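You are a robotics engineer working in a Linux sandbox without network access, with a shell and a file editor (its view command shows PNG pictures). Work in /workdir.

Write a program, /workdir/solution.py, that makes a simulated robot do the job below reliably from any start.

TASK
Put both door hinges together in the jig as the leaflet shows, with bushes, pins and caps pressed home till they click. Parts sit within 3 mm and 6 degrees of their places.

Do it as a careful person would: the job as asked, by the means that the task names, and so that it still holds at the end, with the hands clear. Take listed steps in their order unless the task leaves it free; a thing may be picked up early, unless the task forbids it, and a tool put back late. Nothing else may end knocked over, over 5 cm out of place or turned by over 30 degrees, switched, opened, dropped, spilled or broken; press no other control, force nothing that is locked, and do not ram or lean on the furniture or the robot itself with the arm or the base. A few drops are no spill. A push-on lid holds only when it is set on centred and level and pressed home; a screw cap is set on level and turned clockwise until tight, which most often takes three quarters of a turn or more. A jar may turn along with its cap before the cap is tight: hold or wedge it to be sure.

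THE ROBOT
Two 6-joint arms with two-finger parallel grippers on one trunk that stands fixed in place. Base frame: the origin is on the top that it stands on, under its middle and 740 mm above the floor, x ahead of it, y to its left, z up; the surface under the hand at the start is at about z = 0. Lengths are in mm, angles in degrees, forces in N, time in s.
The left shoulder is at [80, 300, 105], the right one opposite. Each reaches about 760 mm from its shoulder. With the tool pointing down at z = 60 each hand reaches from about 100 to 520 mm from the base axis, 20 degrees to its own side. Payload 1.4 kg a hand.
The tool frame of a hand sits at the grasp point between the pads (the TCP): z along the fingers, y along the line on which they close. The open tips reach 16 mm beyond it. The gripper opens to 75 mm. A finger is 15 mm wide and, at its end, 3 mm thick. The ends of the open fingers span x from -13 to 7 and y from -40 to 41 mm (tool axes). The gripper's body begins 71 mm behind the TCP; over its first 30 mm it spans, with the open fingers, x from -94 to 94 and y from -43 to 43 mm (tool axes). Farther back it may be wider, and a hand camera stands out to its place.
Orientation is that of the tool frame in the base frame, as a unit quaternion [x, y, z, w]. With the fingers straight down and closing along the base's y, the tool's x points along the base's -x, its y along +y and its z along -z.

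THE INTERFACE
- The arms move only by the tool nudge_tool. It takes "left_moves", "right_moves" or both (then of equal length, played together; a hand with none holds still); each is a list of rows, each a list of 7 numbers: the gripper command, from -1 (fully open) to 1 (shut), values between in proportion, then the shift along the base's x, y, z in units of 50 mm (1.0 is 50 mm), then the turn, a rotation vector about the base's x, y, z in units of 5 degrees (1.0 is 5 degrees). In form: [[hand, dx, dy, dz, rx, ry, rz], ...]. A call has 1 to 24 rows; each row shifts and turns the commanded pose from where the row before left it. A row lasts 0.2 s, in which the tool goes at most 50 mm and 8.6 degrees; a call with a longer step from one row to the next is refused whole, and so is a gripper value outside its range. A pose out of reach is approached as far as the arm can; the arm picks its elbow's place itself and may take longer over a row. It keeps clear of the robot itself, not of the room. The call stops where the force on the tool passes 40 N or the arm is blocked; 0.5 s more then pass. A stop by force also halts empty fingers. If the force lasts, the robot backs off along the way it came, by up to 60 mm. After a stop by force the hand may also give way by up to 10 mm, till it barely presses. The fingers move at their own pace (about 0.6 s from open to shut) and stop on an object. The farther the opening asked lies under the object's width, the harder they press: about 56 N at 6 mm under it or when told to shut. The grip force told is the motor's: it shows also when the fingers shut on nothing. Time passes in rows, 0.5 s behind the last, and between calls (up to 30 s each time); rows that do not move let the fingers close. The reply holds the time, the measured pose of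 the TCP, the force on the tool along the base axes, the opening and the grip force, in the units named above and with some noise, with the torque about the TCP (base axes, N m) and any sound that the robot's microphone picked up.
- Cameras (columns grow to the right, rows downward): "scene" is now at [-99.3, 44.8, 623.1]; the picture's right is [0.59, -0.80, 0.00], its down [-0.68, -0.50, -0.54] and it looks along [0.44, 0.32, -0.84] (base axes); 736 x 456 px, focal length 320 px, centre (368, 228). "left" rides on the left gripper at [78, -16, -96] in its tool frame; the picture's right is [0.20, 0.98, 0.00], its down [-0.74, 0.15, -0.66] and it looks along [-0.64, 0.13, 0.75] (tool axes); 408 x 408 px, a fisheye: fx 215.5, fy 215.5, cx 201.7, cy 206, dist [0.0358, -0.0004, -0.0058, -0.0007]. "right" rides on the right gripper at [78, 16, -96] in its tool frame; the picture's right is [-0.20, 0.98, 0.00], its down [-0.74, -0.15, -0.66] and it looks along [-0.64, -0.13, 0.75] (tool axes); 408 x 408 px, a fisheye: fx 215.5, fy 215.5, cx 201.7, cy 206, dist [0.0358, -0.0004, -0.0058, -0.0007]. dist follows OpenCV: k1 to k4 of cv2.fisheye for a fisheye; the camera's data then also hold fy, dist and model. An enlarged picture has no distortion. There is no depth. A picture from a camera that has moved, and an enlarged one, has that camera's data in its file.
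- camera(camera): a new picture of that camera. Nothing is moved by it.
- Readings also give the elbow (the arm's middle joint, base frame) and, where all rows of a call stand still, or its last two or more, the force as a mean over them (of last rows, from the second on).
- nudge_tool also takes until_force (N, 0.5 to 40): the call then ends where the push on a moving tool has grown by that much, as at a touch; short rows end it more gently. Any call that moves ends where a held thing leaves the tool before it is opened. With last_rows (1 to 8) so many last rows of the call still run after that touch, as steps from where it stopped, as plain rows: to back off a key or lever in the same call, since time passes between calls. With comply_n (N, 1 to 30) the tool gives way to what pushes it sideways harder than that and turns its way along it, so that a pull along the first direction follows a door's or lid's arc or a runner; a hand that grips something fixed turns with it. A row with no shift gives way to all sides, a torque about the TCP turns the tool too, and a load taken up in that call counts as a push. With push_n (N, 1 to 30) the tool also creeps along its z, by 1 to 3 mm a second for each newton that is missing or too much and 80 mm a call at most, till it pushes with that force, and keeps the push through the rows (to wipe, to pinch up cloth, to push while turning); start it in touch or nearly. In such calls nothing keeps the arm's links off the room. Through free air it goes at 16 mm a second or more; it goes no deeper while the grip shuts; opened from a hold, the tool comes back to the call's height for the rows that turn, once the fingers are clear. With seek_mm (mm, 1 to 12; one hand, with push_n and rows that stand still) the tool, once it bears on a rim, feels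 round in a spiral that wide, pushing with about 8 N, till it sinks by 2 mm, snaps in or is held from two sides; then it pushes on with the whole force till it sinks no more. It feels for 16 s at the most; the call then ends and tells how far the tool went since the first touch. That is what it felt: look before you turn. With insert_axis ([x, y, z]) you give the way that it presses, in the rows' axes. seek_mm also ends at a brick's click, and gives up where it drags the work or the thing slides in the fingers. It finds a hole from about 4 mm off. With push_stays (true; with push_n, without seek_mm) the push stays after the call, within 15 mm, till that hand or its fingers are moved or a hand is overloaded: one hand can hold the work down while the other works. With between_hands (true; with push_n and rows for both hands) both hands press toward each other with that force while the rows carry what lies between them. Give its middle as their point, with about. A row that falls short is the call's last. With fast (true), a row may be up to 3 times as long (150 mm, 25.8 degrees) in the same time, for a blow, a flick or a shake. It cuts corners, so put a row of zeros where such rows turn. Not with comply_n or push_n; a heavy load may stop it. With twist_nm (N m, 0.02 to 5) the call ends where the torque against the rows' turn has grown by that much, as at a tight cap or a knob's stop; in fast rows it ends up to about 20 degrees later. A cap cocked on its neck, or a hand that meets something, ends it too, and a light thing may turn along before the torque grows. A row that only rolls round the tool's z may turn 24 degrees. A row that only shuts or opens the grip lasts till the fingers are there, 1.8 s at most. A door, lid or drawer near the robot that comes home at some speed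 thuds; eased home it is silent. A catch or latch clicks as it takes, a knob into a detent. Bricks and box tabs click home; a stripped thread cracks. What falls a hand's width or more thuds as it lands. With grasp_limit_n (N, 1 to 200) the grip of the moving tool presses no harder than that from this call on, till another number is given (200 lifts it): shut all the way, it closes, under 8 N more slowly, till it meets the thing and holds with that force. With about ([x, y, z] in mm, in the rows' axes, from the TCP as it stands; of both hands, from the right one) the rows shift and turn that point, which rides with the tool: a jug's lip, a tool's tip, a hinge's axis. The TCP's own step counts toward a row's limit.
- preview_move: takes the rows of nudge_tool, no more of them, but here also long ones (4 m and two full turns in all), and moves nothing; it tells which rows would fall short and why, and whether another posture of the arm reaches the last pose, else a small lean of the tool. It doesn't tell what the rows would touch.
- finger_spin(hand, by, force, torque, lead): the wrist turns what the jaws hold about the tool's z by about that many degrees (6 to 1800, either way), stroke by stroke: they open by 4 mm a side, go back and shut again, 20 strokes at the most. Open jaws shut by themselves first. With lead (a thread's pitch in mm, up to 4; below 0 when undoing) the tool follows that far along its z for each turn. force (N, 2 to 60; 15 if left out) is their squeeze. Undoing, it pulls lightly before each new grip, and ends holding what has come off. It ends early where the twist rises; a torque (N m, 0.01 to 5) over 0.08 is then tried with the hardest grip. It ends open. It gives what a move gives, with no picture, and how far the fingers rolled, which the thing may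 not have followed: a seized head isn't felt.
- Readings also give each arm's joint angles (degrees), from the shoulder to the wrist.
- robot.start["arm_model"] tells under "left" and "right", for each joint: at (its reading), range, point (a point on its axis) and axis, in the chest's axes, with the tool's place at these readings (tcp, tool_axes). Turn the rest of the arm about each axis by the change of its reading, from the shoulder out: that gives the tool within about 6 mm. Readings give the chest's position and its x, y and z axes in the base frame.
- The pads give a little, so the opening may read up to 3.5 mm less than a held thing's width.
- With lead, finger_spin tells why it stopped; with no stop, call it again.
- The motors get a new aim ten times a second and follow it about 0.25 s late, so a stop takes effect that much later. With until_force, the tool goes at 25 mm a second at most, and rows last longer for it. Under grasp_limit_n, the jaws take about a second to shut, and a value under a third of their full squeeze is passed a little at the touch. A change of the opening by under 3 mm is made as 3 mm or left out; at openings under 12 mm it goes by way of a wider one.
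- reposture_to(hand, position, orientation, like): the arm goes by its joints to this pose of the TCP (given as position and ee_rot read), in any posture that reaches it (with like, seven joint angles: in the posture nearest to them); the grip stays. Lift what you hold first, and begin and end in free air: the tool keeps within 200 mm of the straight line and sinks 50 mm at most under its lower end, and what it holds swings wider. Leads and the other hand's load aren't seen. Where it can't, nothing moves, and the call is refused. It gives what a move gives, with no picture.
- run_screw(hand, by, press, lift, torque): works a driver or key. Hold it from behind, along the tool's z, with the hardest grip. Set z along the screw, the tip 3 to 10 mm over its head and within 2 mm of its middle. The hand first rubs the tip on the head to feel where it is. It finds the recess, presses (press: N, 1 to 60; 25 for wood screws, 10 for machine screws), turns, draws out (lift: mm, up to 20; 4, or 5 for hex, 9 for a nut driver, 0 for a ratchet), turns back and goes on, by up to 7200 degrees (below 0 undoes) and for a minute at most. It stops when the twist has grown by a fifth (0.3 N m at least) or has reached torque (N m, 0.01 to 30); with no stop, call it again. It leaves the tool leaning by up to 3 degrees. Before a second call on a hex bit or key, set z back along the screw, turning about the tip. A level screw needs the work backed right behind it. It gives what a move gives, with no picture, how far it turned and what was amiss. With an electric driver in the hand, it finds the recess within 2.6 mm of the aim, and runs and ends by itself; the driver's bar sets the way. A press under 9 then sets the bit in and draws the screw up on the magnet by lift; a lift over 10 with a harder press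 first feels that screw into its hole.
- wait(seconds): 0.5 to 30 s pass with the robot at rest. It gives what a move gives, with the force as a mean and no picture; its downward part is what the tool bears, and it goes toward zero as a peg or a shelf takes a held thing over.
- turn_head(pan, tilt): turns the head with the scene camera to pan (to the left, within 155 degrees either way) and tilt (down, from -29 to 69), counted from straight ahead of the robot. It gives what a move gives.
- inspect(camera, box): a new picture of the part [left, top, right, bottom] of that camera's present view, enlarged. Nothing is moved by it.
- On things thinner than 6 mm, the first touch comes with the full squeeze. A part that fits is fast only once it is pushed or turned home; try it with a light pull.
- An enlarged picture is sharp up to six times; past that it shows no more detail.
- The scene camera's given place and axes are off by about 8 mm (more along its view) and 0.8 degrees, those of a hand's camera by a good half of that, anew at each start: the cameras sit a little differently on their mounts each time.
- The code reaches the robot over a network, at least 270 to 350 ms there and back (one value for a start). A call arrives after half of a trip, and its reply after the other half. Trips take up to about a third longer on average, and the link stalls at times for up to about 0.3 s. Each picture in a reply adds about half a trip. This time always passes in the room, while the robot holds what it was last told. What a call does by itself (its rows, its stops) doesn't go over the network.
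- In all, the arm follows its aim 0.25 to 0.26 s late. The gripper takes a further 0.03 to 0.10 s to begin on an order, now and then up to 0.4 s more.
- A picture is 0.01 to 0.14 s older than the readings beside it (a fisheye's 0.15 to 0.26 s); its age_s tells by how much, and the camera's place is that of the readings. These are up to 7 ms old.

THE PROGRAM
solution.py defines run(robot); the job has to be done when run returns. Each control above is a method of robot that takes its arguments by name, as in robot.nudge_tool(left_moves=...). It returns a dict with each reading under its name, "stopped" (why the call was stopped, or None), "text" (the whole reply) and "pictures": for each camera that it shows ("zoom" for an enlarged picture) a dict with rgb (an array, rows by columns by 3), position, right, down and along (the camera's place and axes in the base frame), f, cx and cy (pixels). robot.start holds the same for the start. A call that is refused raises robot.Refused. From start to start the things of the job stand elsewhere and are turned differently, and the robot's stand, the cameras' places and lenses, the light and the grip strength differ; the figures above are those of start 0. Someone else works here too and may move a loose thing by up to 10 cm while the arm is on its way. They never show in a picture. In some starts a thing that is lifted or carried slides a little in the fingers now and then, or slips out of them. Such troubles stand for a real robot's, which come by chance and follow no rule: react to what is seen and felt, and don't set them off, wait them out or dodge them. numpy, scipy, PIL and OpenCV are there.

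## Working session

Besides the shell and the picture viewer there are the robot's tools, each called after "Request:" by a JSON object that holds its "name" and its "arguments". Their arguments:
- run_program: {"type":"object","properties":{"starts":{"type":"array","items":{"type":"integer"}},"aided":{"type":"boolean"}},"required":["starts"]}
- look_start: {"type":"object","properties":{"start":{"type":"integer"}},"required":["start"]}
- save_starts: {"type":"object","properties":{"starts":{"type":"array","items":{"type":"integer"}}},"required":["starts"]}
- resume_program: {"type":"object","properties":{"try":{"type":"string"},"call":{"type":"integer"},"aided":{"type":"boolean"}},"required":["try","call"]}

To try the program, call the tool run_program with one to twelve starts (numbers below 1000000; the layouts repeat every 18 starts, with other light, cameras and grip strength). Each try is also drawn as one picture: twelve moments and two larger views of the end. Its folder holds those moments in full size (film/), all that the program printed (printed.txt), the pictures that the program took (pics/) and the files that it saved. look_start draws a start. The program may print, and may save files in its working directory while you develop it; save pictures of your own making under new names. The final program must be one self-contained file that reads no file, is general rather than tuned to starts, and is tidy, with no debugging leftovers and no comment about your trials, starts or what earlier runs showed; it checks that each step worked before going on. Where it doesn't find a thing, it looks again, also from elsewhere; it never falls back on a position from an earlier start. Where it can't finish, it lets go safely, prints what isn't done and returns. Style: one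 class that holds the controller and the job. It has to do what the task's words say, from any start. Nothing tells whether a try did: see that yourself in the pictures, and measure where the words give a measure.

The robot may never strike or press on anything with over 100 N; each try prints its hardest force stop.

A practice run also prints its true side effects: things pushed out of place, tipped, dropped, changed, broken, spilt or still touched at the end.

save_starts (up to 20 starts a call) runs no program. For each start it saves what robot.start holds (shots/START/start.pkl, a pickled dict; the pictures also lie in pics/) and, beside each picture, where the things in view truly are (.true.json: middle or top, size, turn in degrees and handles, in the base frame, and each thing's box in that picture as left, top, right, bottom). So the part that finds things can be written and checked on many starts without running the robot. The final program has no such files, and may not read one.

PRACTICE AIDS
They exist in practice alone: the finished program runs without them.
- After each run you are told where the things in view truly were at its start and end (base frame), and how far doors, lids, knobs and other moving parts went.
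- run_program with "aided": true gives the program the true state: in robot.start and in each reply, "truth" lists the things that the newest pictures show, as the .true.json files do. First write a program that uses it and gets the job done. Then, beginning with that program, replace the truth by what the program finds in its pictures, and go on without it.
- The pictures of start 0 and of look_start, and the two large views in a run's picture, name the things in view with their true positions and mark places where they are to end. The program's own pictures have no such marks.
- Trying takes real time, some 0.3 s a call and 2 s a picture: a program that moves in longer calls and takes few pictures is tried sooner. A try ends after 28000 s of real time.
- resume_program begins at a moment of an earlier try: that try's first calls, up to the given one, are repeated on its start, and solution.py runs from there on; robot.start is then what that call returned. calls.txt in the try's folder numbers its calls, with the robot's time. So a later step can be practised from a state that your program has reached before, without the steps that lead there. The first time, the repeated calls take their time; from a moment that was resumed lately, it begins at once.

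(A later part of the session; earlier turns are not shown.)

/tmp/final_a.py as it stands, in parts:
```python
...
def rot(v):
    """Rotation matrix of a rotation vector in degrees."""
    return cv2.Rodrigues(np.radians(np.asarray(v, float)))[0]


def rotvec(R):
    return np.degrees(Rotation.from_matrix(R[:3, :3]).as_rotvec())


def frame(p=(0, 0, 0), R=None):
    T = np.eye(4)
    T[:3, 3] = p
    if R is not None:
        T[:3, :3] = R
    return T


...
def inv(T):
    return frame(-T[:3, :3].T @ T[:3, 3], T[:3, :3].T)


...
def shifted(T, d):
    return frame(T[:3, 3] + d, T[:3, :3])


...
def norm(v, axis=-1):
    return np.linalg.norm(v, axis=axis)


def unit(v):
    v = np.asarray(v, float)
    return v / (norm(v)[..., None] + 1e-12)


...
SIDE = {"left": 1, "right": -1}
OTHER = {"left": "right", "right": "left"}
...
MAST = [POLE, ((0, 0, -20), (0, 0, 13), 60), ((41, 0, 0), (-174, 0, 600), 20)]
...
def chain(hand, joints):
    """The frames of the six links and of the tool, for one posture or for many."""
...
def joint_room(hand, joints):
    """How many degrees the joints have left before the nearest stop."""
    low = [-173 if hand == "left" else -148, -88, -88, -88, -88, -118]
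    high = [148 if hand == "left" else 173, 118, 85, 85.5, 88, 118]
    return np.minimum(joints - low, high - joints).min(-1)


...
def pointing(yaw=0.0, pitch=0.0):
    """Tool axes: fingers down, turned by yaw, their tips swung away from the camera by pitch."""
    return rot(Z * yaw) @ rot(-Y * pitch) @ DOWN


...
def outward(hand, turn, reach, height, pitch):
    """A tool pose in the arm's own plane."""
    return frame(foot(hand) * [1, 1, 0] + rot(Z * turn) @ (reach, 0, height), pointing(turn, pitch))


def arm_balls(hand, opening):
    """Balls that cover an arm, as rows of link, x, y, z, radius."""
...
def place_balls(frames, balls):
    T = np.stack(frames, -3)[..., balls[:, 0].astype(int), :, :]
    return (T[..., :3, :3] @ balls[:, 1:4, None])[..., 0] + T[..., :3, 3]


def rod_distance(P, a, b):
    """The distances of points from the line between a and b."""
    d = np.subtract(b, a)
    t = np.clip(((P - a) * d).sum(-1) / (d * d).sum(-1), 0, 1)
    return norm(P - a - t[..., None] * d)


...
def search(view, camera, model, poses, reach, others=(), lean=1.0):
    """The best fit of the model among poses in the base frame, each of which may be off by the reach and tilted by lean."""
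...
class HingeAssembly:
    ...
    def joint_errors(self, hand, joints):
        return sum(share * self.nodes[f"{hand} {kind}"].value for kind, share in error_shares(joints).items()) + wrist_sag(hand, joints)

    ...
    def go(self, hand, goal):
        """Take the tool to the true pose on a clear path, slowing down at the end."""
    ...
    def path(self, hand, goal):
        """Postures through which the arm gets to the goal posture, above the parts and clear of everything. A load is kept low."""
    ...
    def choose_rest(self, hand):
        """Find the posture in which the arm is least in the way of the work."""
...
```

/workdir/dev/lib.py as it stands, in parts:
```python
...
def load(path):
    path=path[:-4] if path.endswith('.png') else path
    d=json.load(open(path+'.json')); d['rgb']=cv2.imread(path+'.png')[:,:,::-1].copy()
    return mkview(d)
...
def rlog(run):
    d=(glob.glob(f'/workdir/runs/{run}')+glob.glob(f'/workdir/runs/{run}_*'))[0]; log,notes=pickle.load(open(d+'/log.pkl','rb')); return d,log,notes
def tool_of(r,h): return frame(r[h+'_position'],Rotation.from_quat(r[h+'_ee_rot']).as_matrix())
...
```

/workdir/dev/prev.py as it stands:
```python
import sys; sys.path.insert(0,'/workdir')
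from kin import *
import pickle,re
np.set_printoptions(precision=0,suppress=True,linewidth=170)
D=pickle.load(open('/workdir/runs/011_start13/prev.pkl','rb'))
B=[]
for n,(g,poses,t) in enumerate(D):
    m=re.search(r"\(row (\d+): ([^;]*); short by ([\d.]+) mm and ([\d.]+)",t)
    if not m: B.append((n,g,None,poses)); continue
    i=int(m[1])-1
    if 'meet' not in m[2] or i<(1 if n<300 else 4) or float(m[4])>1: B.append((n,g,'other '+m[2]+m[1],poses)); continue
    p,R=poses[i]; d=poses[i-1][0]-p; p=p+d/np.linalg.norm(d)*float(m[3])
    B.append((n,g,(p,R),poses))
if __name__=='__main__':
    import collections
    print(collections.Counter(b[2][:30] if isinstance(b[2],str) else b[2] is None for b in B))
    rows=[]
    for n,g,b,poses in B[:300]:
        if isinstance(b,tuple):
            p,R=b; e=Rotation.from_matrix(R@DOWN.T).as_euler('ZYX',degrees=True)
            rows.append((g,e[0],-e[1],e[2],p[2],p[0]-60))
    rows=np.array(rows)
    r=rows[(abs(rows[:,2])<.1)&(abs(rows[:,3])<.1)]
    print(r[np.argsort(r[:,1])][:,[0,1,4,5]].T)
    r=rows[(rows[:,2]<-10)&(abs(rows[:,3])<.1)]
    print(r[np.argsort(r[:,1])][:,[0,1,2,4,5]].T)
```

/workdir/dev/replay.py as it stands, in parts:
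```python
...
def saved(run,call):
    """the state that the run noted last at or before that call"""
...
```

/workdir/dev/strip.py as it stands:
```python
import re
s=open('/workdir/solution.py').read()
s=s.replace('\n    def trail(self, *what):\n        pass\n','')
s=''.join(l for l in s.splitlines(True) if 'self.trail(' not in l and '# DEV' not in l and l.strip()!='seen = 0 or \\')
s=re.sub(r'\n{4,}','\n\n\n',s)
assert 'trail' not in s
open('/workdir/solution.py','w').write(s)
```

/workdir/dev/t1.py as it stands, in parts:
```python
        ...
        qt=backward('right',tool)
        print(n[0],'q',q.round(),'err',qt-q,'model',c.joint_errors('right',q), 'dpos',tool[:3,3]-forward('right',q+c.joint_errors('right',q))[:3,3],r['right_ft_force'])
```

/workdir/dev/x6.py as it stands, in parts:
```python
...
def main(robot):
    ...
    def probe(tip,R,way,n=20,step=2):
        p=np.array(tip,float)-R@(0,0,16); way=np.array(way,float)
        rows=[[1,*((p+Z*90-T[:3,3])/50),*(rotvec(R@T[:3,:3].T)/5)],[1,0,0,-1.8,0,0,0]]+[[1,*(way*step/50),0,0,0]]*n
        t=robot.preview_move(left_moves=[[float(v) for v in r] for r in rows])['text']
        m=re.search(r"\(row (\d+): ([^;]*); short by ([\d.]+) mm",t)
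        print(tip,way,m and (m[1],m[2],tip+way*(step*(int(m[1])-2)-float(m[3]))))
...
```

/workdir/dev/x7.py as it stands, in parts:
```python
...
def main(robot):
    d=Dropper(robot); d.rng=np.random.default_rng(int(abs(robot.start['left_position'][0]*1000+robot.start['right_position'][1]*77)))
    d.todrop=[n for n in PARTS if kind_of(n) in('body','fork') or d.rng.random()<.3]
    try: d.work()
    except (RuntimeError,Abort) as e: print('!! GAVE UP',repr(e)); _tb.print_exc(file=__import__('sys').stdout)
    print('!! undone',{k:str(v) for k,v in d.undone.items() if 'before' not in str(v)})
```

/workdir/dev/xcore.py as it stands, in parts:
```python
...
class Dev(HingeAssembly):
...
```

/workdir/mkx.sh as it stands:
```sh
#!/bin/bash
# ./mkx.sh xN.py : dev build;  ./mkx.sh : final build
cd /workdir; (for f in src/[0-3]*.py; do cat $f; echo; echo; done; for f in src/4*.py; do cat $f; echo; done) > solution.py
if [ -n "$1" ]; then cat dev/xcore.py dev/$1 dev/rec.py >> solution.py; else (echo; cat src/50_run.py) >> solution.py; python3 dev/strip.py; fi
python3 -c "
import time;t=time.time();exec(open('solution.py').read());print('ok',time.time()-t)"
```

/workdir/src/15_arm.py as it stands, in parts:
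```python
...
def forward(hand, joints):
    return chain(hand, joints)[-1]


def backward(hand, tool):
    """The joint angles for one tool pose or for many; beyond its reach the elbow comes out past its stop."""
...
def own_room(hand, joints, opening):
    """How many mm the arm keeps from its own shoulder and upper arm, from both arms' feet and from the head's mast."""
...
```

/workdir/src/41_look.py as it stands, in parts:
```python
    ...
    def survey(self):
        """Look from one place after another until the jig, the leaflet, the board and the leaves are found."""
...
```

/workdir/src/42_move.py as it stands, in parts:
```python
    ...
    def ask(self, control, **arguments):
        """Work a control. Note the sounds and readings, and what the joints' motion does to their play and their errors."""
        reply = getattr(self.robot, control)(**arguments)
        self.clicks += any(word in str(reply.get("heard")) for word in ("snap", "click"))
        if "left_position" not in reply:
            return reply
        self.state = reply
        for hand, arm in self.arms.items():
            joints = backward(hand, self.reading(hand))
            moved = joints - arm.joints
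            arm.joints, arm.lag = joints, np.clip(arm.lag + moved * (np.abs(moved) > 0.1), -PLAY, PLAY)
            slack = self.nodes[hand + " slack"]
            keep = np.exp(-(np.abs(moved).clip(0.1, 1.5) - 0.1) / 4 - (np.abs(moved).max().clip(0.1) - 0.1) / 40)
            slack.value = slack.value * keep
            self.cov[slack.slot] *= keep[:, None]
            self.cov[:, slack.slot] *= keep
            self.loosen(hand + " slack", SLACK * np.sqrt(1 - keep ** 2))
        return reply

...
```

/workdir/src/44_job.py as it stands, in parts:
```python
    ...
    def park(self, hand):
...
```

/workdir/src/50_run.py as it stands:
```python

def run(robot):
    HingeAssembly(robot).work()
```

```bash
cd /workdir; awk '/#297 pick/{f=1} f' runs/041_start82/log.txt | head -14 | cut -c1-150; cd dev; python - <<'E'
from lib import *
import re
d,log,notes=rlog('041_start82')
for i in list(range(298,311))+[317,318,319,320,321,322,323,324,333,340,349]:
    n,k,r=log[i]
    if n=='inspect': continue
    rows=k.get('right_moves') or k.get('left_moves') or []
    t=r['text']; m=re.search(r'(\(row \d+:.*)',t,re.S)
    print(i,n,len(rows),np.round(np.sum(rows,0)[1:]*[50,50,50,5,5,5],1) if rows else '',r.get('right_position'),r.get('right_joint angles'),r.get('right_ft_force'),r.get('right_gripper_width'),r.get('stopped')); print('     ',(m[1] if m else '')[:330].replace('\n',' | '))
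E
```

```text
#297 pick fork 1 right 40.050241192300525 8.0 [ 0.  0. 30.]
   #302 see fork 1    found 0.80 n 377 holes 0.70 surprise  9.4 [ 2.14  7.04 -1.31  0.43 -1.22 -0.18]
   #304 see right     found 0.71 n 136 holes 0.33 surprise 12.3 [ 1.6   0.43 -1.22  0.11  0.09 -0.06]
   #304 see fork 1    found 0.75 n 368 holes 0.68 surprise  0.4 [ 0.29  0.01 -0.23  0.04 -0.03 -0.11]
#305 settle [ 0.34 -0.46 -0.81]
#306 gripped 7.3 [-1.11 -0.06  1.16  0.3   0.24  0.29]
#308 !! fork 1 the right arm was stopped: out of reach
#309 !! fork 1 the right arm was stopped: out of reach
#310 !! fork 1 the right arm was stopped: out of reach
#311 !! fork 1 the right arm was stopped: out of reach
#312 !! fork 1 the right arm was stopped: out of reach
#313 !! fork 1 the right arm was stopped: out of reach
#314 !! fork 1 the right arm was stopped: out of reach
#315 !! fork 1 the right arm was stopped: out of reach
298 preview_move 24 [-344.8   54.    29.9    1.8   24.2  -75.4] None None None None None
      
299 nudge_tool 24 [-344.8   54.    29.9    1.8   24.2  -75.4] [-100.7, -135.1, 125.8] [123.2, -16.5, 0.0, 118.9, 67.0, 88.9, 69.3] [0.7, -0.5, -1.0] 21.8 None
      
300 preview_move 8 [-11.6  30.  -16.5  -9.3   1.4 -46. ] None None None None None
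      
301 nudge_tool 8 [-11.6  30.  -16.5  -9.3   1.4 -46. ] [-113.9, -104.9, 110.8] [122.1, -11.3, 0.0, 118.7, 68.0, 88.8, 115.0] [1.7, -1.5, -1.6] 21.8 None
      
303 nudge_tool 2 [  4.7   8.  -28.    0.8  -1.9   0.4] [-111.4, -97.2, 90.4] [121.9, -10.1, 0.0, 122.1, 62.8, 90.6, 114.3] [-1.2, -1.3, 2.5] 21.8 None
      
305 nudge_tool 5 [ -1.5   0.2 -17.5  -0.2   0.4  -0.9] [-111.5, -94.8, 69.3] [121.6, -8.3, 0.0, 125.5, 58.4, 90.5, 114.8] [-1.3, -1.0, 1.6] 21.8 None
      
306 nudge_tool 1 [0. 0. 0. 0. 0. 0.] [-111.0, -94.2, 69.1] [121.5, -8.2, 0.0, 125.5, 58.3, 90.5, 114.8] [-0.4, -0.7, 2.3] 7.3 None
      
307 nudge_tool 4 [-3.3  2.6 34.8  1.3  1.6  0.2] [-104.9, -103.9, 81.7] [121.4, -8.8, 0.0, 122.7, 64.4, 90.5, 114.6] [0.3, -0.7, -3.7] 7.3 None
      
308 nudge_tool 7 [  6.7 -10.8  48.6  -2.9  -1.7   0.1] [-102.2, -108.5, 89.2] [121.3, -9.7, 0.0, 121.6, 67.0, 90.4, 114.4] [-0.2, -1.6, -4.4] 7.3 None
      (row 2: the arm would meet the robot's body; short by 7.0 mm and 0.0 degrees) | right joints allow a turn about the tool's z of: [0.0, 0.0] | the right forearm leant on something, up to 5 N | chest position: [-0.1, 0.1, 105.0] | chest axes: [[1.0, 0.0, 0.0], [0.0, 1.0, 0.0], [0.0, 0.0, 1.0]] | head pan, tilt: [-53.2, 64.1]
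309 nudge_tool 1 [ 2.9 -5.   6.4 -0.7 -0.3  0.1] [-101.7, -109.0, 89.6] [121.3, -9.7, 0.0, 121.5, 67.3, 90.4, 114.4] [-1.2, -1.2, -4.4] 7.3 None
      (row 1: the arm would meet the robot's body; short by 8.0 mm and 1.0 degrees) | right joints allow a turn about the tool's z of: [0.0, 0.0] | chest position: [-0.1, 0.1, 105.0] | chest axes: [[1.0, 0.0, 0.0], [0.0, 1.0, 0.0], [0.0, 0.0, 1.0]] | head pan, tilt: [-53.2, 64.1]
310 nudge_tool 1 [ 3.5 -5.5  6.3 -1.  -0.3  0.1] [-101.7, -108.9, 89.6] [121.3, -9.7, 0.0, 121.5, 67.3, 90.4, 114.4] [-1.3, -1.3, -4.3] 7.3 None
      (row 1: the arm would meet the robot's body; short by 9.0 mm and 1.0 degrees) | right joints allow a turn about the tool's z of: [0.0, 0.0] | chest position: [-0.1, 0.1, 105.0] | chest axes: [[1.0, 0.0, 0.0], [0.0, 1.0, 0.0], [0.0, 0.0, 1.0]] | head pan, tilt: [-53.2, 64.1]
317 nudge_tool 1 [ 3.6 -5.5  4.5 -1.  -0.3  0.1] [-101.5, -109.2, 89.9] [121.3, -9.7, 0.0, 121.4, 67.5, 90.4, 114.4] [-0.9, -2.1, -3.9] 7.3 None
      (row 1: the arm would meet the robot's body; short by 8.0 mm and 1.0 degrees) | right joints allow a turn about the tool's z of: [0.0, 0.0] | chest position: [-0.1, 0.1, 105.0] | chest axes: [[1.0, 0.0, 0.0], [0.0, 1.0, 0.0], [0.0, 0.0, 1.0]] | head pan, tilt: [-53.2, 64.1]
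318 nudge_tool 1 [ 3.6 -5.6  4.5 -1.  -0.3  0.1] [-101.5, -109.2, 90.0] [121.3, -9.7, 0.0, 121.4, 67.5, 90.4, 114.4] [-0.2, -0.7, -3.2] 7.3 None
      (row 1: the arm would meet the robot's body; short by 8.0 mm and 1.0 degrees) | right joints allow a turn about the tool's z of: [0.0, 0.0] | chest position: [-0.1, 0.1, 105.0] | chest axes: [[1.0, 0.0, 0.0], [0.0, 1.0, 0.0], [0.0, 0.0, 1.0]] | head pan, tilt: [-53.2, 64.1]
319 nudge_tool 1 [ 3.6 -5.6  4.5 -1.  -0.3  0.1] [-101.5, -109.2, 90.0] [121.3, -9.7, 0.0, 121.4, 67.5, 90.4, 114.4] [-1.1, -1.0, -2.9] 7.3 None
      (row 1: the arm would meet the robot's body; short by 8.0 mm and 1.0 degrees) | right joints allow a turn about the tool's z of: [0.0, 0.0] | chest position: [-0.1, 0.1, 105.0] | chest axes: [[1.0, 0.0, 0.0], [0.0, 1.0, 0.0], [0.0, 0.0, 1.0]] | head pan, tilt: [-53.2, 64.1]
320 nudge_tool 1 [ 3.6 -5.6  4.5 -1.  -0.3  0.1] [-101.4, -109.3, 90.1] [121.3, -9.7, 0.0, 121.4, 67.5, 90.4, 114.4] [-1.6, -0.8, -2.9] 7.3 None
      (row 1: the arm would meet the robot's body; short by 8.0 mm and 1.0 degrees) | right joints allow a turn about the tool's z of: [0.0, 0.0] | chest position: [-0.1, 0.1, 105.0] | chest axes: [[1.0, 0.0, 0.0], [0.0, 1.0, 0.0], [0.0, 0.0, 1.0]] | head pan, tilt: [-53.2, 64.1]
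321 nudge_tool 1 [ 3.7 -5.7  4.6 -1.  -0.3  0.1] [-101.4, -109.3, 90.1] [121.3, -9.7, 0.0, 121.4, 67.5, 90.3, 114.4] [-1.2, -0.3, -4.4] 7.3 None
      (row 1: the arm would meet the robot's body; short by 8.0 mm and 1.0 degrees) | right joints allow a turn about the tool's z of: [0.0, 0.0] | chest position: [-0.1, 0.1, 105.0] | chest axes: [[1.0, 0.0, 0.0], [0.0, 1.0, 0.0], [0.0, 0.0, 1.0]] | head pan, tilt: [-53.2, 64.1]
322 nudge_tool 1 [ 3.7 -5.7  2.8 -1.1 -0.3  0.1] [-101.5, -109.5, 90.2] [121.3, -9.7, 0.0, 121.4, 67.6, 90.3, 114.4] [-1.9, -1.3, -3.3] 7.3 None
      (row 1: the arm would meet the robot's body; short by 8.0 mm and 1.0 degrees) | right joints allow a turn about the tool's z of: [0.0, 0.0] | chest position: [-0.1, 0.1, 105.0] | chest axes: [[1.0, 0.0, 0.0], [0.0, 1.0, 0.0], [0.0, 0.0, 1.0]] | head pan, tilt: [-53.2, 64.1]
323 preview_move 24 [339.   34.9  76.6  28.5 -14.1  25.7] None None None None None
      (row 1: the arm would meet the robot's body; short by 2.0 mm and 7.0 degrees; another posture of the arm reaches the last pose)
324 nudge_tool 1 [ 0.  -0.4  3.5 -0.   0.   0. ] [-102.9, -108.2, 94.4] [121.3, -10.2, 0.0, 121.0, 67.6, 90.2, 114.4] [1.1, -3.0, -2.4] 32.3 None
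      (row 1: the arm would meet the robot's body; short by 4.0 mm and 0.0 degrees) | right joints allow a turn about the tool's z of: [0.0, 0.0] | chest position: [-0.1, 0.1, 105.0] | chest axes: [[1.0, 0.0, 0.0], [0.0, 1.0, 0.0], [0.0, 0.0, 1.0]] | head pan, tilt: [-53.2, 64.1]
333 nudge_tool 1 [-1.2  0.5  3.3  0.5  0.4 -0. ] [-102.5, -108.9, 95.2] [121.3, -10.2, 0.0, 120.7, 68.0, 90.2, 114.4] [0.5, -2.1, -1.9] 32.3 None
      (row 1: the arm would meet the robot's body; short by 3.0 mm and 1.0 degrees) | right joints allow a turn about the tool's z of: [0.0, 0.0] | chest position: [-0.1, 0.1, 105.0] | chest axes: [[1.0, 0.0, 0.0], [0.0, 1.0, 0.0], [0.0, 0.0, 1.0]] | head pan, tilt: [-53.2, 64.1]
340 nudge_tool 1 [-0.2 -0.1 -2.9 -0.2  0.   0. ] [-104.6, -107.5, 99.5] [121.3, -10.5, 0.0, 120.2, 68.2, 89.9, 114.8] [0.0, -2.1, 0.1] 32.3 None
      
349 nudge_tool 1 [-0.2 -0.1  0.  -0.   0.   0. ] [-111.9, -98.0, 78.0] [121.3, -10.0, 0.0, 125.2, 59.6, 89.3, 115.2] [-0.5, -1.1, 1.8] 14.9 None
      
```

View /workdir/runs/041_start82/film.png

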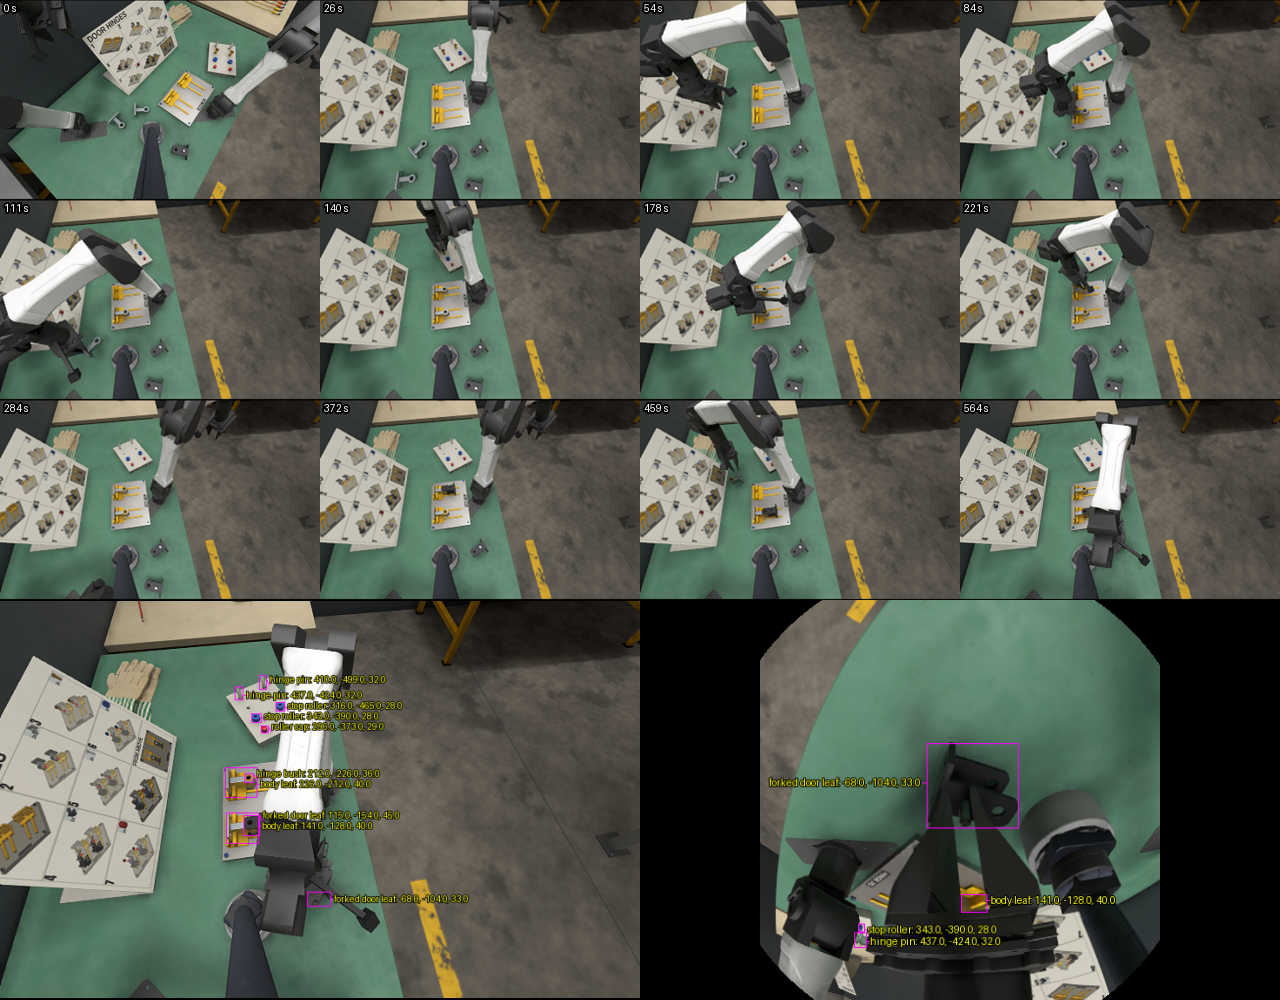

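```bash
cd /workdir; cat src/15_arm.py | sed -n '1,159p' | cut -c1-170; cd dev; cat > t20.py <<'E'
from replay import *
c=saved('041_start82',308); h='right'
print('errors',c.joint_errors(h,c.arms[h].joints),'bias',c.arms[h].bias,'barred',[(np.round(b[0]),b[1:]) for b in c.arms[h].barred])
for i in (299,301,303,305,307,308,309,324,333,340,349):
    r=c.robot.rec[i][2]; T=frame(r[h+'_position'],Rotation.from_quat(r[h+'_ee_rot']).as_matrix()); q=backward(h,T); t=q+c.joint_errors(h,q)
    print(i,q,'own read %.1f true %.1f'%(own_room(h,q,20),own_room(h,t,20)),forward(h,t)[:3,3],re.findall(r'leant[^|\n]*',r['text']))
E
python t20.py | cut -c1-250
```

```text
# ------------------------------------------------------------------- the arm
SIDE = {"left": 1, "right": -1}
OTHER = {"left": "right", "right": "left"}
DOWN4 = np.diag([-1.0, 1.0, -1.0, 1.0])
DOWN = np.diag([-1.0, 1.0, -1.0])
FLANGE = frame((166.3, 0, -44), [[0, 0, 1], [0, 1, 0], [-1, 0, 0]])
LINKS = [((0, 0, 0), 2), ((20, 0, 0), 1), ((0, 0, 264), 1), ((245, 0, 60), 1), ((74, 0, 0), 2), ((0, 0, 0), 0)]
MOUNT = {"left": screw(np.array([78.1, -16.2, -95.5, -34.34, -27.95, 74.72])),
         "right": screw(np.array([78.1, 16.1, -96.2, -29.50, -36.25, 96.81]))}
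FRICTION = np.array([0.23, 0.48, 0.55, 0.38, 0.40, 0.36])  # degrees by which a moving joint trails its aim
PLAY = np.array([0.16, 0.04, 0.02, 0.05, 0.08, 0.03])  # degrees by which a link trails its motor
SLACK = np.array([0.10, 0.08, 0.10, 0.20, 0.25, 0.15])  # joint errors that change from posture to posture
ERRORS = {"offsets": (1.2, 0.8, 1.2, 2.5, 2.5, 3.0), "slack": SLACK, "swing": (0.4, 0.6, 0.4, 0.6, 0.6, 0.4),
          "lean": (0.4, 0.6, 0.6, 1.2, 1.2, 1.2)}  # the likely size of each kind of joint error, in degrees
STIFFNESS = np.array([80, 80, 80, 10, 10, 10])  # of the joints, in N m per radian
JOINT_WEIGHT = np.array([1, 1, 1, 0.7, 0.5, 0.3])  # how much a degree of each joint moves the arm
POLE = ((0, 0, 0), (-166, 0, 600), 19)  # a rod: its two ends and its radius
MAST = [POLE, ((0, 0, -20), (0, 0, 13), 60), ((41, 0, 0), (-174, 0, 600), 20)]


def foot(hand):
    return np.array([60.0, 300.0 * SIDE[hand], 105.0])


def chain(hand, joints):
    """The frames of the six links and of the tool, for one posture or for many."""
    angles = np.radians(joints)
    T, frames = frame(foot(hand)), []
    for k, (offset, axis) in enumerate(LINKS):
        step = np.tile(frame(offset), angles.shape[:-1] + (1, 1))
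        i, j = (axis + 1) % 3, (axis + 2) % 3
        step[..., i, i] = step[..., j, j] = np.cos(angles[..., k])
        step[..., j, i] = np.sin(angles[..., k])
        step[..., i, j] = -step[..., j, i]
        T = T @ step
        frames.append(T)
    return frames + [T @ FLANGE]


def forward(hand, joints):
    return chain(hand, joints)[-1]


def backward(hand, tool):
    """The joint angles for one tool pose or for many; beyond its reach the elbow comes out past its stop."""
    wrist = tool @ inv(FLANGE)
    x, y, z = np.moveaxis(wrist[..., :3, 3] - foot(hand), -1, 0)
    turn = np.arctan2(y, x)
    c, s = np.cos(turn)[..., None], np.sin(turn)[..., None]
    out, across = c * wrist[..., 0, :] + s * wrist[..., 1, :], c * wrist[..., 1, :] - s * wrist[..., 0, :]
    pitch = np.arctan2(-wrist[..., 2, 0], out[..., 0])
    r, z = np.hypot(x, y) - 20 - 74 * np.cos(pitch), z + 74 * np.sin(pitch)
    cosine = (264 ** 2 + r * r + z * z - 245 ** 2 - 60 ** 2) / (2 * 264 * np.hypot(r, z))
    upper = np.arctan2(r, z) - np.arccos(np.clip(cosine, -1, 1))
    lower = np.arctan2(60, 245) - np.arctan2(z - 264 * np.cos(upper), r - 264 * np.sin(upper))
    return np.degrees(np.stack([turn, upper, np.where(cosine < 0.995, lower - upper, -3), pitch - lower,
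                                np.arcsin(np.clip(across[..., 0], -1, 1)), np.arctan2(-across[..., 2], across[..., 1])], -1))


def joint_room(hand, joints):
    """How many degrees the joints have left before the nearest stop."""
    low = [-173 if hand == "left" else -148, -88, -88, -88, -88, -118]
    high = [148 if hand == "left" else 173, 118, 85, 85.5, 88, 118]
    return np.minimum(joints - low, high - joints).min(-1)


def joint_axes(frames):
    """What one degree of each joint does to the tool, as displacements in the base frame."""
    return np.array([carry(T)[:, 3 + axis] for T, (_, axis) in zip(frames, LINKS)]).T


def wrist_sag(hand, joints):
    """How far the hand's weight bends the wrist joints, in degrees."""
    frames = chain(hand, joints)
    weight = apply(frames[5], (45, 0, -10))
    return np.array([give * np.cross(weight - T[:3, 3], -Z) @ T[:3, axis]
                     for give, T, (_, axis) in zip((0, 0, 0, 0.008, 0.011, 0), frames, LINKS)])


def error_shares(joints):
    """How much of each kind of joint error shows in a posture: some only with the arm swung far round or the hand leaning."""
    return {"offsets": 1, "slack": 1, "swing": max(abs(joints[0]) - 60, 0) / 70, "lean": (joints[4] / 40) ** 2}


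def yielding(hand, joints, forces):
    """By how many degrees the joints' aims must lead for the hand to exert the forces, each at its point of the tool frame."""
    frames = chain(hand, joints)
    torques = [sum(np.cross(apply(frames[-1], point) - T[:3, 3], force) @ T[:3, axis] for point, force in forces)
               for T, (_, axis) in zip(frames, LINKS)]
    return np.degrees(torques / STIFFNESS) / 1000


def pointing(yaw=0.0, pitch=0.0):
    """Tool axes: fingers down, turned by yaw, their tips swung away from the camera by pitch."""
    return rot(Z * yaw) @ rot(-Y * pitch) @ DOWN


def backed(tool, by):
    """The tool drawn back from a grip, as nearly straight up as it can go between its pads."""
    return shifted(tool, by * unit(Z - tool[2, 1] * tool[:3, 1]))


def outward(hand, turn, reach, height, pitch):
    """A tool pose in the arm's own plane."""
    return frame(foot(hand) * [1, 1, 0] + rot(Z * turn) @ (reach, 0, height), pointing(turn, pitch))


def arm_balls(hand, opening):
    """Balls that cover an arm, as rows of link, x, y, z, radius."""
    w = opening / 2
    finger = [(0, 1, 12, 7), (6, 7, -29, 5), (-15, 4, -3, 6), (-37, 7, -18, 7), (-56, 9, -42, 10), (1, 13, -65, 15),
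              (-40, 13, -68, 16), (-79, 15, -73, 21)]
    return np.array([(6, x, s * (y + w), z, r) for x, y, z, r in finger for s in (-1, 1)]
                    + [(6, x, s * 33, -86, 15) for x in (-7, -40, -70) for s in (-1, 1)]
                    + [(6, -44, 0, -125, 32), (6, 86, -19.5 * SIDE[hand], -112, 15), (6, 40, -10 * SIDE[hand], -118, 6),
                       (4, 0, 0, 40, 38), (3, 0, 0, 0, 38), (3, 54, 0, 0, 34)]
                    + [(2, x, 0, 60, 30) for x in (50, 100, 150, 200)] + [(2, 0, 0, 0, 44), (2, 10, 0, 45, 40)]
                    + [(1, 0, 0, z, 34) for z in (0, 55, 110, 165, 215)] + [(0, 0, 0, z, 40) for z in (-90, -45)], float)


def place_balls(frames, balls):
    T = np.stack(frames, -3)[..., balls[:, 0].astype(int), :, :]
    return (T[..., :3, :3] @ balls[:, 1:4, None])[..., 0] + T[..., :3, 3]


def rod_distance(P, a, b):
    """The distances of points from the line between a and b."""
    d = np.subtract(b, a)
    t = np.clip(((P - a) * d).sum(-1) / (d * d).sum(-1), 0, 1)
    return norm(P - a - t[..., None] * d)


def foot_gap(P):
    """How far points lie outside the blocks that the arms stand on."""
    out = np.stack([np.abs(P[..., 0] - 60) - 36, np.abs(np.abs(P[..., 1]) - 300) - 100, P[..., 2] - 53], -1)
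    return norm(out.clip(0)) + out.max(-1).clip(None, 0)


def own_room(hand, joints, opening):
    """How many mm the arm keeps from its own shoulder and upper arm, from both arms' feet and from the head's mast."""
    frames, balls = chain(hand, joints), arm_balls(hand, opening)
    P, radius = place_balls(frames, balls), balls[:, 4]
    room = np.min([(rod_distance(P, a, b) - r - radius).min(-1) for a, b, r in MAST], axis=0)
    low = balls[:, 0] == 6
    room = np.minimum(room, (foot_gap(P[..., low, :]) - radius[low]).min(-1) - 5)
    for link, a, b, r in ((0, (0, 0, -105), (0, 0, -35), 39), (0, (25, -10, 5), (25, 10, 5), 41.5),
                          (1, (-17, 0, 0), (-17, 0, 264), 55.5)):
        a, b = (frames[link][..., None, :3, :] @ np.r_[end, 1] for end in (a, b))
        room = np.minimum(room, (rod_distance(P[..., low, :], a, b) - r - radius[low]).min(-1))
    return room


def hides(hand, tools, point):
    """For each tool pose, how much the arm or the mast stands between the hand's camera and the point, from 0 to 1."""
    balls, eyes = arm_balls(hand, 75), (tools @ MOUNT[hand])[:, None, :3, 3]
    balls = balls[balls[:, 0] < 3]
    gap = (rod_distance(place_balls(chain(hand, backward(hand, tools)), balls), eyes, point) - balls[:, 4]).min(1)
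    gap = np.minimum(gap, rod_distance(np.linspace(*POLE[:2], 30), eyes, point).min(1) - POLE[2])
    return np.clip(1 - gap / 40, 0, 1)
errors [-0.98  1.    0.11  4.09  0.29 -2.84] bias [-0.11 -0.27 -0.37 -0.01  0.06  0.12] barred [(array([129.,  26., -12.,  80., -19., 106.]), (np.float64(19.832353598543477), 14)), (array([120., -10.,  28.,  73.,   0., 112.]), (np.float64(18.29294964
299 [123.12 -16.52  28.94  66.95   1.16  69.22] own read 28.0 true 32.1 [ -87.39 -149.02  120.45] []
301 [122.22 -11.35  28.72  67.98   1.12 115.03] own read 18.4 true 18.0 [-101.74 -119.71  104.5 ] []
303 [121.93 -10.11  32.15  62.85  -0.65 114.33] own read 14.9 true 14.6 [ -98.95 -112.56   83.87] ['leant on something, up to 7 N']
305 [121.67  -8.26  35.42  58.34  -0.59 114.76] own read 12.7 true 12.3 [ -98.91 -110.53   62.96] ['leant on something, up to 4 N']
307 [121.45  -8.9   32.74  64.38  -0.56 114.68] own read 13.8 true 13.7 [ -92.73 -119.43   76.51] ['leant on something, up to 5 N']
308 [121.38  -9.69  31.62  67.01  -0.44 114.49] own read 15.8 true 15.8 [ -90.22 -123.91   84.36] ['leant on something, up to 5 N']
309 [121.26  -9.67  31.5   67.3   -0.33 114.37] own read 15.5 true 15.5 [ -89.77 -124.41   84.86] []
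324 [121.31 -10.19  30.92  67.69  -0.19 114.42] own read 16.2 true 16.2 [ -90.97 -123.54   89.38] []
333 [121.35 -10.25  30.76  68.06  -0.24 114.47] own read 16.6 true 16.6 [ -90.58 -124.22   90.24] []
340 [121.36 -10.56  30.17  68.23   0.15 114.83] own read 16.6 true 16.5 [ -92.69 -122.73   94.24] []
349 [121.3   -9.97  35.14  59.62   0.72 115.13] own read 14.8 true 14.7 [ -99.57 -113.57   71.48] []
```

```bash
cd /workdir/dev; ls; cat > t21.py <<'E'
"""all replies in which the arm leant on something, or would meet the body"""
from lib import *
import re,os
def nearest(h,q,o):
    frames, balls = chain(h, q), arm_balls(h, o); P=place_balls(frames,balls)
    D=np.array([rod_distance(P,a,b)-r-balls[:,4] for a,b,r in MAST]); m,k=np.unravel_index(D.argmin(),D.shape); return 'mast%d ball %s at %s gap %.0f'%(m,balls[k].astype(int).tolist(),P[k].astype(int),D.min())
for d in sorted(glob.glob('/workdir/runs/0*_start*')):
    run=os.path.basename(d)
    if not os.path.exists(d+'/log.pkl') or run[:3]<'020': continue
    log=pickle.load(open(d+'/log.pkl','rb'))[0]; last=-9; n=0
    for i,(name,k,r) in enumerate(log):
        m=re.search(r'the (left|right) ([\w ]+?) leant on [^|\n]*',r.get('text',''))
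        if m and 'left_position' in r:
            if i-last>6 and n<3:
                h=m[1]; T=frame(r[h+'_position'],Rotation.from_quat(r[h+'_ee_rot']).as_matrix()); q=backward(h,T); o=r[h+'_gripper_width']
                print(run,i,m[0][4:].replace('leant on something, ',''),q.astype(int),'own %.0f'%own_room(h,q,o),nearest(h,q,o)); n+=1
            last=i
E
python t21.py | cut -c1-190 | head -60
```

```text
a_aim.py
a_fric.py
a_fric2.py
a_hand.py
a_k.py
a_kin.py
a_load.py
a_self.py
c_find.py
cal.pkl
calls.py
chain.py
ed.py
feas.py
fing.pkl
jig.pkl
layouts.pkl
layouts.py
lib.py
m_body.py
m_fing.py
m_fork.py
m_jig.py
m_jig2.py
m_leaf.py
m_small.py
meas.py
mount.py
prev.py
prevfit.py
prevfit2.py
prevfit3.py
rec.py
replay.py
seeks.py
show.py
simplan.py
strip.py
sum.py
t.py
t1.py
t10.py
t11.py
t12.py
t13.py
t14.py
t15.py
t16.py
t17.py
t18.py
t19.py
t2.py
t20.py
t3.py
t4.py
t5.py
t6.py
t7.py
t8.py
t9.py
t_find.py
t_found.py
t_pts.py
why.py
x1.py
x2.py
x3.py
x4.py
x5.py
x6.py
x7.py
x8.py
x_cal.py
xbase.py
xcore.py
xjob.py
031_start28 202 right forearm up to 4 N [130  19 -10  79 -15 108] own 15 mast0 ball [3, 0, 0, 0, 38] at [-173  -28  378] gap 15
041_start82 303 right forearm up to 7 N [121 -10  32  62   0 114] own 15 mast0 ball [4, 0, 0, 40, 38] at [-82 -71 258] gap 15
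041_start82 341 right forearm up to 6 N [121 -10  34  60   0 114] own 16 mast0 ball [4, 0, 0, 40, 38] at [-79 -72 247] gap 16
```

```bash
cd /workdir/dev; cat x8.py | head -40 | cut -c1-170; cat prevfit3.py | head -40 | cut -c1-170; cat > t22.py <<'E'
"""rows that would meet the body: the model's room there"""
from lib import *
import re,os
def nearest(h,q,o):
    frames, balls = chain(h, q), arm_balls(h, o); P=place_balls(frames,balls)
    D=np.array([rod_distance(P,a,b)-r-balls[:,4] for a,b,r in MAST]); m,k=np.unravel_index(D.argmin(),D.shape); return 'mast%d ball %s at %s gap %.0f'%(m,balls[k].astype(int).tolist(),P[k].astype(int),D.min())
for d in sorted(glob.glob('/workdir/runs/0*_start*')):
    run=os.path.basename(d)
    if not os.path.exists(d+'/log.pkl') or run[:3]<'027': continue
    log=pickle.load(open(d+'/log.pkl','rb'))[0]; last=-9; n=0; st=log[0][2]
    for i,(name,k,r) in enumerate(log):
        m=re.search(r"\(row (\d+): the arm would meet the robot's body; short by ([\d.]+) mm and ([\d.]+)",r.get('text',''))
        if m and i-last>3 and n<4:
            h='left' if 'left_moves' in k else 'right'; T=frame(st[h+'_position'],Rotation.from_quat(st[h+'_ee_rot']).as_matrix()); rows=np.array(k[h+'_moves'])
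            for row in rows[:int(m[1])]: T=frame(T[:3,3]+50*row[1:4],rot(5*row[4:])@T[:3,:3])
            q=backward(h,T); o=37.5*(1-rows[0,0]); n+=1
            print(run,i,name[:4],h[0],m[2],m[3],q.astype(int),'own %.0f'%own_room(h,q,o),nearest(h,q,o))
        if m: last=i
        if 'left_position' in r: st=r
E
python t22.py | cut -c1-170 | head -70
```

```text
WATCHDOG=600; PATIENCE=3
class Probe(Dev):
    def way_in(s,name):
        return [s.seat(name)@frame(p) for p in((-s.sx*.9,-8,2),(-s.sx*.9,18,2.5),(-s.sx*.9,18,15),(-s.sx*.9,18,50))]
    def host(s,name): return 'jig'
    def install(s,hand,name,turn):
        W=s.way_in(name); T=lambda P: P@s.pose(hand,name)
        s.go(hand,T(W[3])); s.watch_seat(hand,name)
        for k in(2,1): s.settle(hand,T(s.way_in(name)[k]),1); s.watch_seat(hand,name)
        for y in(14,10,7,4,1,-2,-5,-8):
            s.line(hand,T(s.seat(name)@frame((-s.sx*.9,y,2.5))),2.5,push=0)
            print('!! aim',y,'got',s.off_seat(name)[0],s.state[hand+'_ft_force'])
            if s.off_seat(name)[0][1]-y>9: break
        s.watch_seat(hand,name); s.picture('scene'); s.ask('camera',camera=hand); raise Abort('done')
def main(robot):
    d=Probe(robot); d.survey()
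    for h in SIDE: d.choose_rest(h)
    k=int(d.foot_room('fork 1',0)<d.foot_room('fork 0',0)); d.sx=STATIONS[k]
    try: d.fit('fork %d'%k)
    except (RuntimeError,Abort) as e: print('!! END',repr(e))
from lib import *
import re
src=open('prev.py').read().split("if __name__")[0]; G={}; exec(src,G)
rows=[(n<300,'right',(1-g)*37.5,frame(b[0],b[1])) for n,g,b,_ in G['B'] if isinstance(b,tuple)]
for h,az,r,aims,t in pickle.load(open('/workdir/runs/018_start1/prev.pkl','rb')):
    m=re.search(r"\(row (\d+): ([^;]*); short by ([\d.]+) mm and ([\d.]+)",t)
    if m and int(m[1])-1>len(aims)-6: rows.append((2,h,30,shifted(aims[int(m[1])-1],Z*float(m[3]))))
d,log,notes=rlog('017'); rows+=[(3,'left',44,shifted(tool_of(log[88][2],'left'),-2*Z))]*4
for tag,h,w,T in rows:
    if tag>=1:
        q=backward(h,T); o=own_room(h,q,w)
        if abs(o)>5 and (tag!=2 or np.random.rand()<.2): print(int(tag),'r %.0f z %.0f w %.0f'%(norm((T[:3,3]-foot(h))[:2]),T[2,3],w),q.round(0),'room %.1f'%o)
print(np.percentile([T[2,3] for t,h,w,T in rows if t==1],[0,5,25,50,75]))
028_start21 25 nudg r 10.0 1.0 [115 -12  45  54  18  99] own 21 mast2 ball [4, 0, 0, 40, 38] at [-44 -78 210] gap 21
028_start21 36 prev r 6.0 2.0 [113 -13  23  74   0  33] own 12 mast2 ball [4, 0, 0, 40, 38] at [-41 -64 310] gap 12
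029_start24 186 prev r 18.0 1.0 [107 -13  33  63  -2  91] own 7 mast2 ball [4, 0, 0, 40, 38] at [-18 -56 263] gap 7
031_start28 201 nudg r 7.0 1.0 [130  20 -11  79 -18 109] own 14 mast0 ball [6, -79, -37, -73, 21] at [-110  -23  216] gap 14
032_start21 160 prev r 18.0 2.0 [106 -13  30  70  12  86] own 13 mast2 ball [4, 0, 0, 40, 38] at [-13 -57 274] gap 13
032_start21 318 prev l 18.0 5.0 [-120  -14   29   65    2   20] own 18 mast2 ball [4, 0, 0, 40, 38] at [-70  75 289] gap 18
032_start28 178 prev r 17.0 4.0 [129  24 -11  66   0 -67] own 1 mast0 ball [6, 86, 19, -112, 15] at [-71  32 207] gap 1
032_start28 184 prev r 14.0 3.0 [130  21 -13  73 -13 101] own 16 mast0 ball [3, 0, 0, 0, 38] at [-177  -20  377] gap 16
032_start28 358 prev r 9.0 7.0 [121 -13  19  67   0  29] own 8 mast0 ball [6, -79, -15, -73, 21] at [-60 -47 238] gap 8
034_start44 251 prev r 6.0 1.0 [109 -13  23  72   3 -51] own 12 mast2 ball [6, -70, -33, -86, 15] at [-34 -46 231] gap 12
037_start43 194 prev l 4.0 4.0 [  1 -27  43  82 -14  88] own 25 mast1 ball [0, 0, 0, -90, 40] at [ 60 300  15] gap 206
038_start39 101 prev r 5.0 1.0 [101 -21  31  48   9 -14] own 5 mast2 ball [6, 0, -38, 12, 7] at [ 19 -20 131] gap 5
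038_start42 407 nudg r 9.0 0.0 [121 -10  28  70  -3 105] own 17 mast0 ball [4, 0, 0, 40, 38] at [-77 -73 275] gap 17
039_start57 184 nudg r 6.0 1.0 [114 -13  45  53  14  98] own 19 mast2 ball [4, 0, 0, 40, 38] at [-40 -76 211] gap 19
039_start60 180 prev r 9.0 1.0 [107 -14  30  66  -1  92] own 12 mast2 ball [4, 0, 0, 40, 38] at [-16 -56 285] gap 12
039_start64 284 prev r 5.0 2.0 [117 -14  27  69   0  95] own 15 mast2 ball [4, 0, 0, 40, 38] at [-58 -72 293] gap 15
040_start57 167 nudg r 6.0 1.0 [114 -13  45  53  14  98] own 20 mast2 ball [4, 0, 0, 40, 38] at [-40 -77 209] gap 20
041_start78 201 prev r 19.0 2.0 [119 -12  32  65  -1 102] own 16 mast2 ball [6, -79, 37, -73, 21] at [-27 -56 169] gap 16
041_start82 154 prev r 21.0 5.0 [128  24 -11  75 -18 108] own 14 mast0 ball [2, 200, 0, 60, 30] at [-151  -37  359] gap 14
041_start82 187 prev l 4.0 1.0 [-124  -10   21   70   -1  -23] own 17 mast0 ball [4, 0, 0, 40, 38] at [-93  73 308] gap 17
041_start82 308 nudg r 7.0 0.0 [121  -9  30  69   0 114] own 16 mast0 ball [4, 0, 0, 40, 38] at [-78 -72 256] gap 16
```

```bash
cd /workdir; cat > dev/x9.py <<'E'
WATCHDOG=560; PATIENCE=3
def mast_gap(h,q,o):
    balls=arm_balls(h,o); P=place_balls(chain(h,q),balls)
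    return np.min([(rod_distance(P,a,b)-r-balls[:,4]).min(-1) for a,b,r in MAST],axis=0)
def main(robot):
    import pickle
    d=Dev(robot); d.survey(); rng=np.random.default_rng(1); out=[]
    for h in SIDE: d.choose_rest(h)
    for h in ('right','left'):
        d.park(OTHER[h]); d.arms[h].parked=False; s=-SIDE[h]; d.arms[h].opening=25.
        try: d.go(h,outward(h,s*100,190,170,0))
        except RuntimeError as e: print('!!',e); continue
        q0=backward(h,d.arms[h].aim); n=0; t0=_time.time()
        for _ in range(4000):
            if n>=330 or _time.time()-t0>220: break
            p=np.array([rng.uniform(-260,140),-s*rng.uniform(-110,190),rng.uniform(45,200)])
            T=frame(p,rot(np.r_[rng.normal(0,16,2),0])@pointing(rng.uniform(0,360),0)); q=backward(h,T)
            if joint_room(h,q)<8: continue
            g=mast_gap(h,q,25)
            if not 28<g<42 or own_room(h,q,25)<g-1: continue
            grad=np.array([mast_gap(h,backward(h,shifted(T,e)),25)-g for e in np.eye(3)]); grad[2]=0
            if norm(grad)<.3: continue
            via=q0.copy(); via[0]=q[0]
            Q=np.vstack([np.linspace(q0,via,3)[1:],np.linspace(via,q,4)[1:]])
            if own_room(h,np.vstack([np.linspace(q0,via,12),np.linspace(via,q,12)]),25).min()<25: continue
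            aims=list(forward(h,Q))+[shifted(T,-unit(grad)*2.6*k) for k in range(1,20)]
            if joint_room(h,backward(h,np.array(aims))).min()<2: continue
            rows=[];last=d.arms[h].aim
            for a in aims: rows.append([float(v) for v in np.r_[1-25/37.5,(a-last)[:3,3]/50,rotvec(a@inv(last))/5]]); last=a
            try: r=robot.preview_move(**{h+'_moves':rows})
            except robot.Refused as e: print('!! refused',e); continue
            out.append((h,np.array(aims),r['text'][:400])); n+=1
        print('!!',h,n); pickle.dump(out,open('prev.pkl','wb'))
E
./mkx.sh x9.py
```

```text
ok 1.2515897750854492
```

Request:
{"name": "run_program", "arguments": {"starts": [1]}}

```text
start 1: the program ran to its end; ended at 28 s after 18 calls; force stops 0; side effects: none; picture: runs/042_start1/film.png
truly, at the start (base frame, mm): body leaf middle [286.0, 191.0, 22.0], turned -93.0 degrees; forked door leaf middle [26.0, 162.0, 33.0], turned -68.0 degrees; stop roller middle [210.0, -361.0, 28.0], turned 120.0 degrees; body leaf middle [289.0, 295.0, 22.0], turned -125.0 degrees; forked door leaf middle [152.0, 156.0, 33.0], turned -55.0 degrees; stop roller middle [279.0, -320.0, 28.0], turned 120.0 degrees; hinge bush middle [235.0, -404.0, 36.0], turned 120.0 degrees; hinge pin middle [260.0, -447.0, 32.0], turned 120.0 degrees; roller cap middle [185.0, -317.0, 29.0], turned 120.0 degrees; hinge bush middle [304.0, -364.0, 36.0], turned 120.0 degrees; hinge pin middle [329.0, -407.0, 32.0], turned 120.0 degrees; roller cap middle [254.0, -277.0, 29.0], turned 120.0 degrees; hinge parts board middle [257.0, -362.0, 15.0], turned -60.0 degrees; leaflet middle [510.0, -56.0, 133.0], turned -95.0 degrees; work gloves middle [549.0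, -512.0, 13.0], turned -98.0 degrees
truly, at the end (base frame, mm): body leaf middle [286.0, 191.0, 22.0], turned -93.0 degrees; forked door leaf middle [26.0, 162.0, 33.0], turned -68.0 degrees; stop roller middle [210.0, -361.0, 28.0], turned 120.0 degrees; body leaf middle [289.0, 295.0, 22.0], turned -125.0 degrees; forked door leaf middle [152.0, 156.0, 33.0], turned -55.0 degrees; stop roller middle [279.0, -320.0, 28.0], turned 120.0 degrees; hinge bush middle [235.0, -404.0, 36.0], turned 120.0 degrees; hinge pin middle [260.0, -447.0, 32.0], turned 120.0 degrees; roller cap middle [185.0, -317.0, 29.0], turned 120.0 degrees; hinge bush middle [304.0, -364.0, 36.0], turned 120.0 degrees; hinge pin middle [329.0, -407.0, 32.0], turned 120.0 degrees; roller cap middle [254.0, -277.0, 29.0], turned 120.0 degrees
!! the right arm has no room there
!! the left arm has no room there
real 22 s, cpu 8 s, 19 calls
```

```bash
cd /workdir; sed -i 's/outward(h,s\*100,190,170,0)/outward(h,s*70,230,150,10)/' dev/x9.py; cd dev; python - <<'E'
from lib import *
for h,s in(('right',1),('left',-1)):
    q=backward(h,outward(h,s*70,230,150,10)); print(q,own_room(h,q,25),joint_room(h,q))
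E
cd ..; ./mkx.sh x9.py
```

```text
[70.   -8.51 15.85 72.66  0.    0.  ] 73.28670358231366 12.843012937708593
[-70.    -8.51  15.85  72.66   0.    -0.  ] 73.28670358231366 12.843012937708593
ok 0.6560466289520264
```

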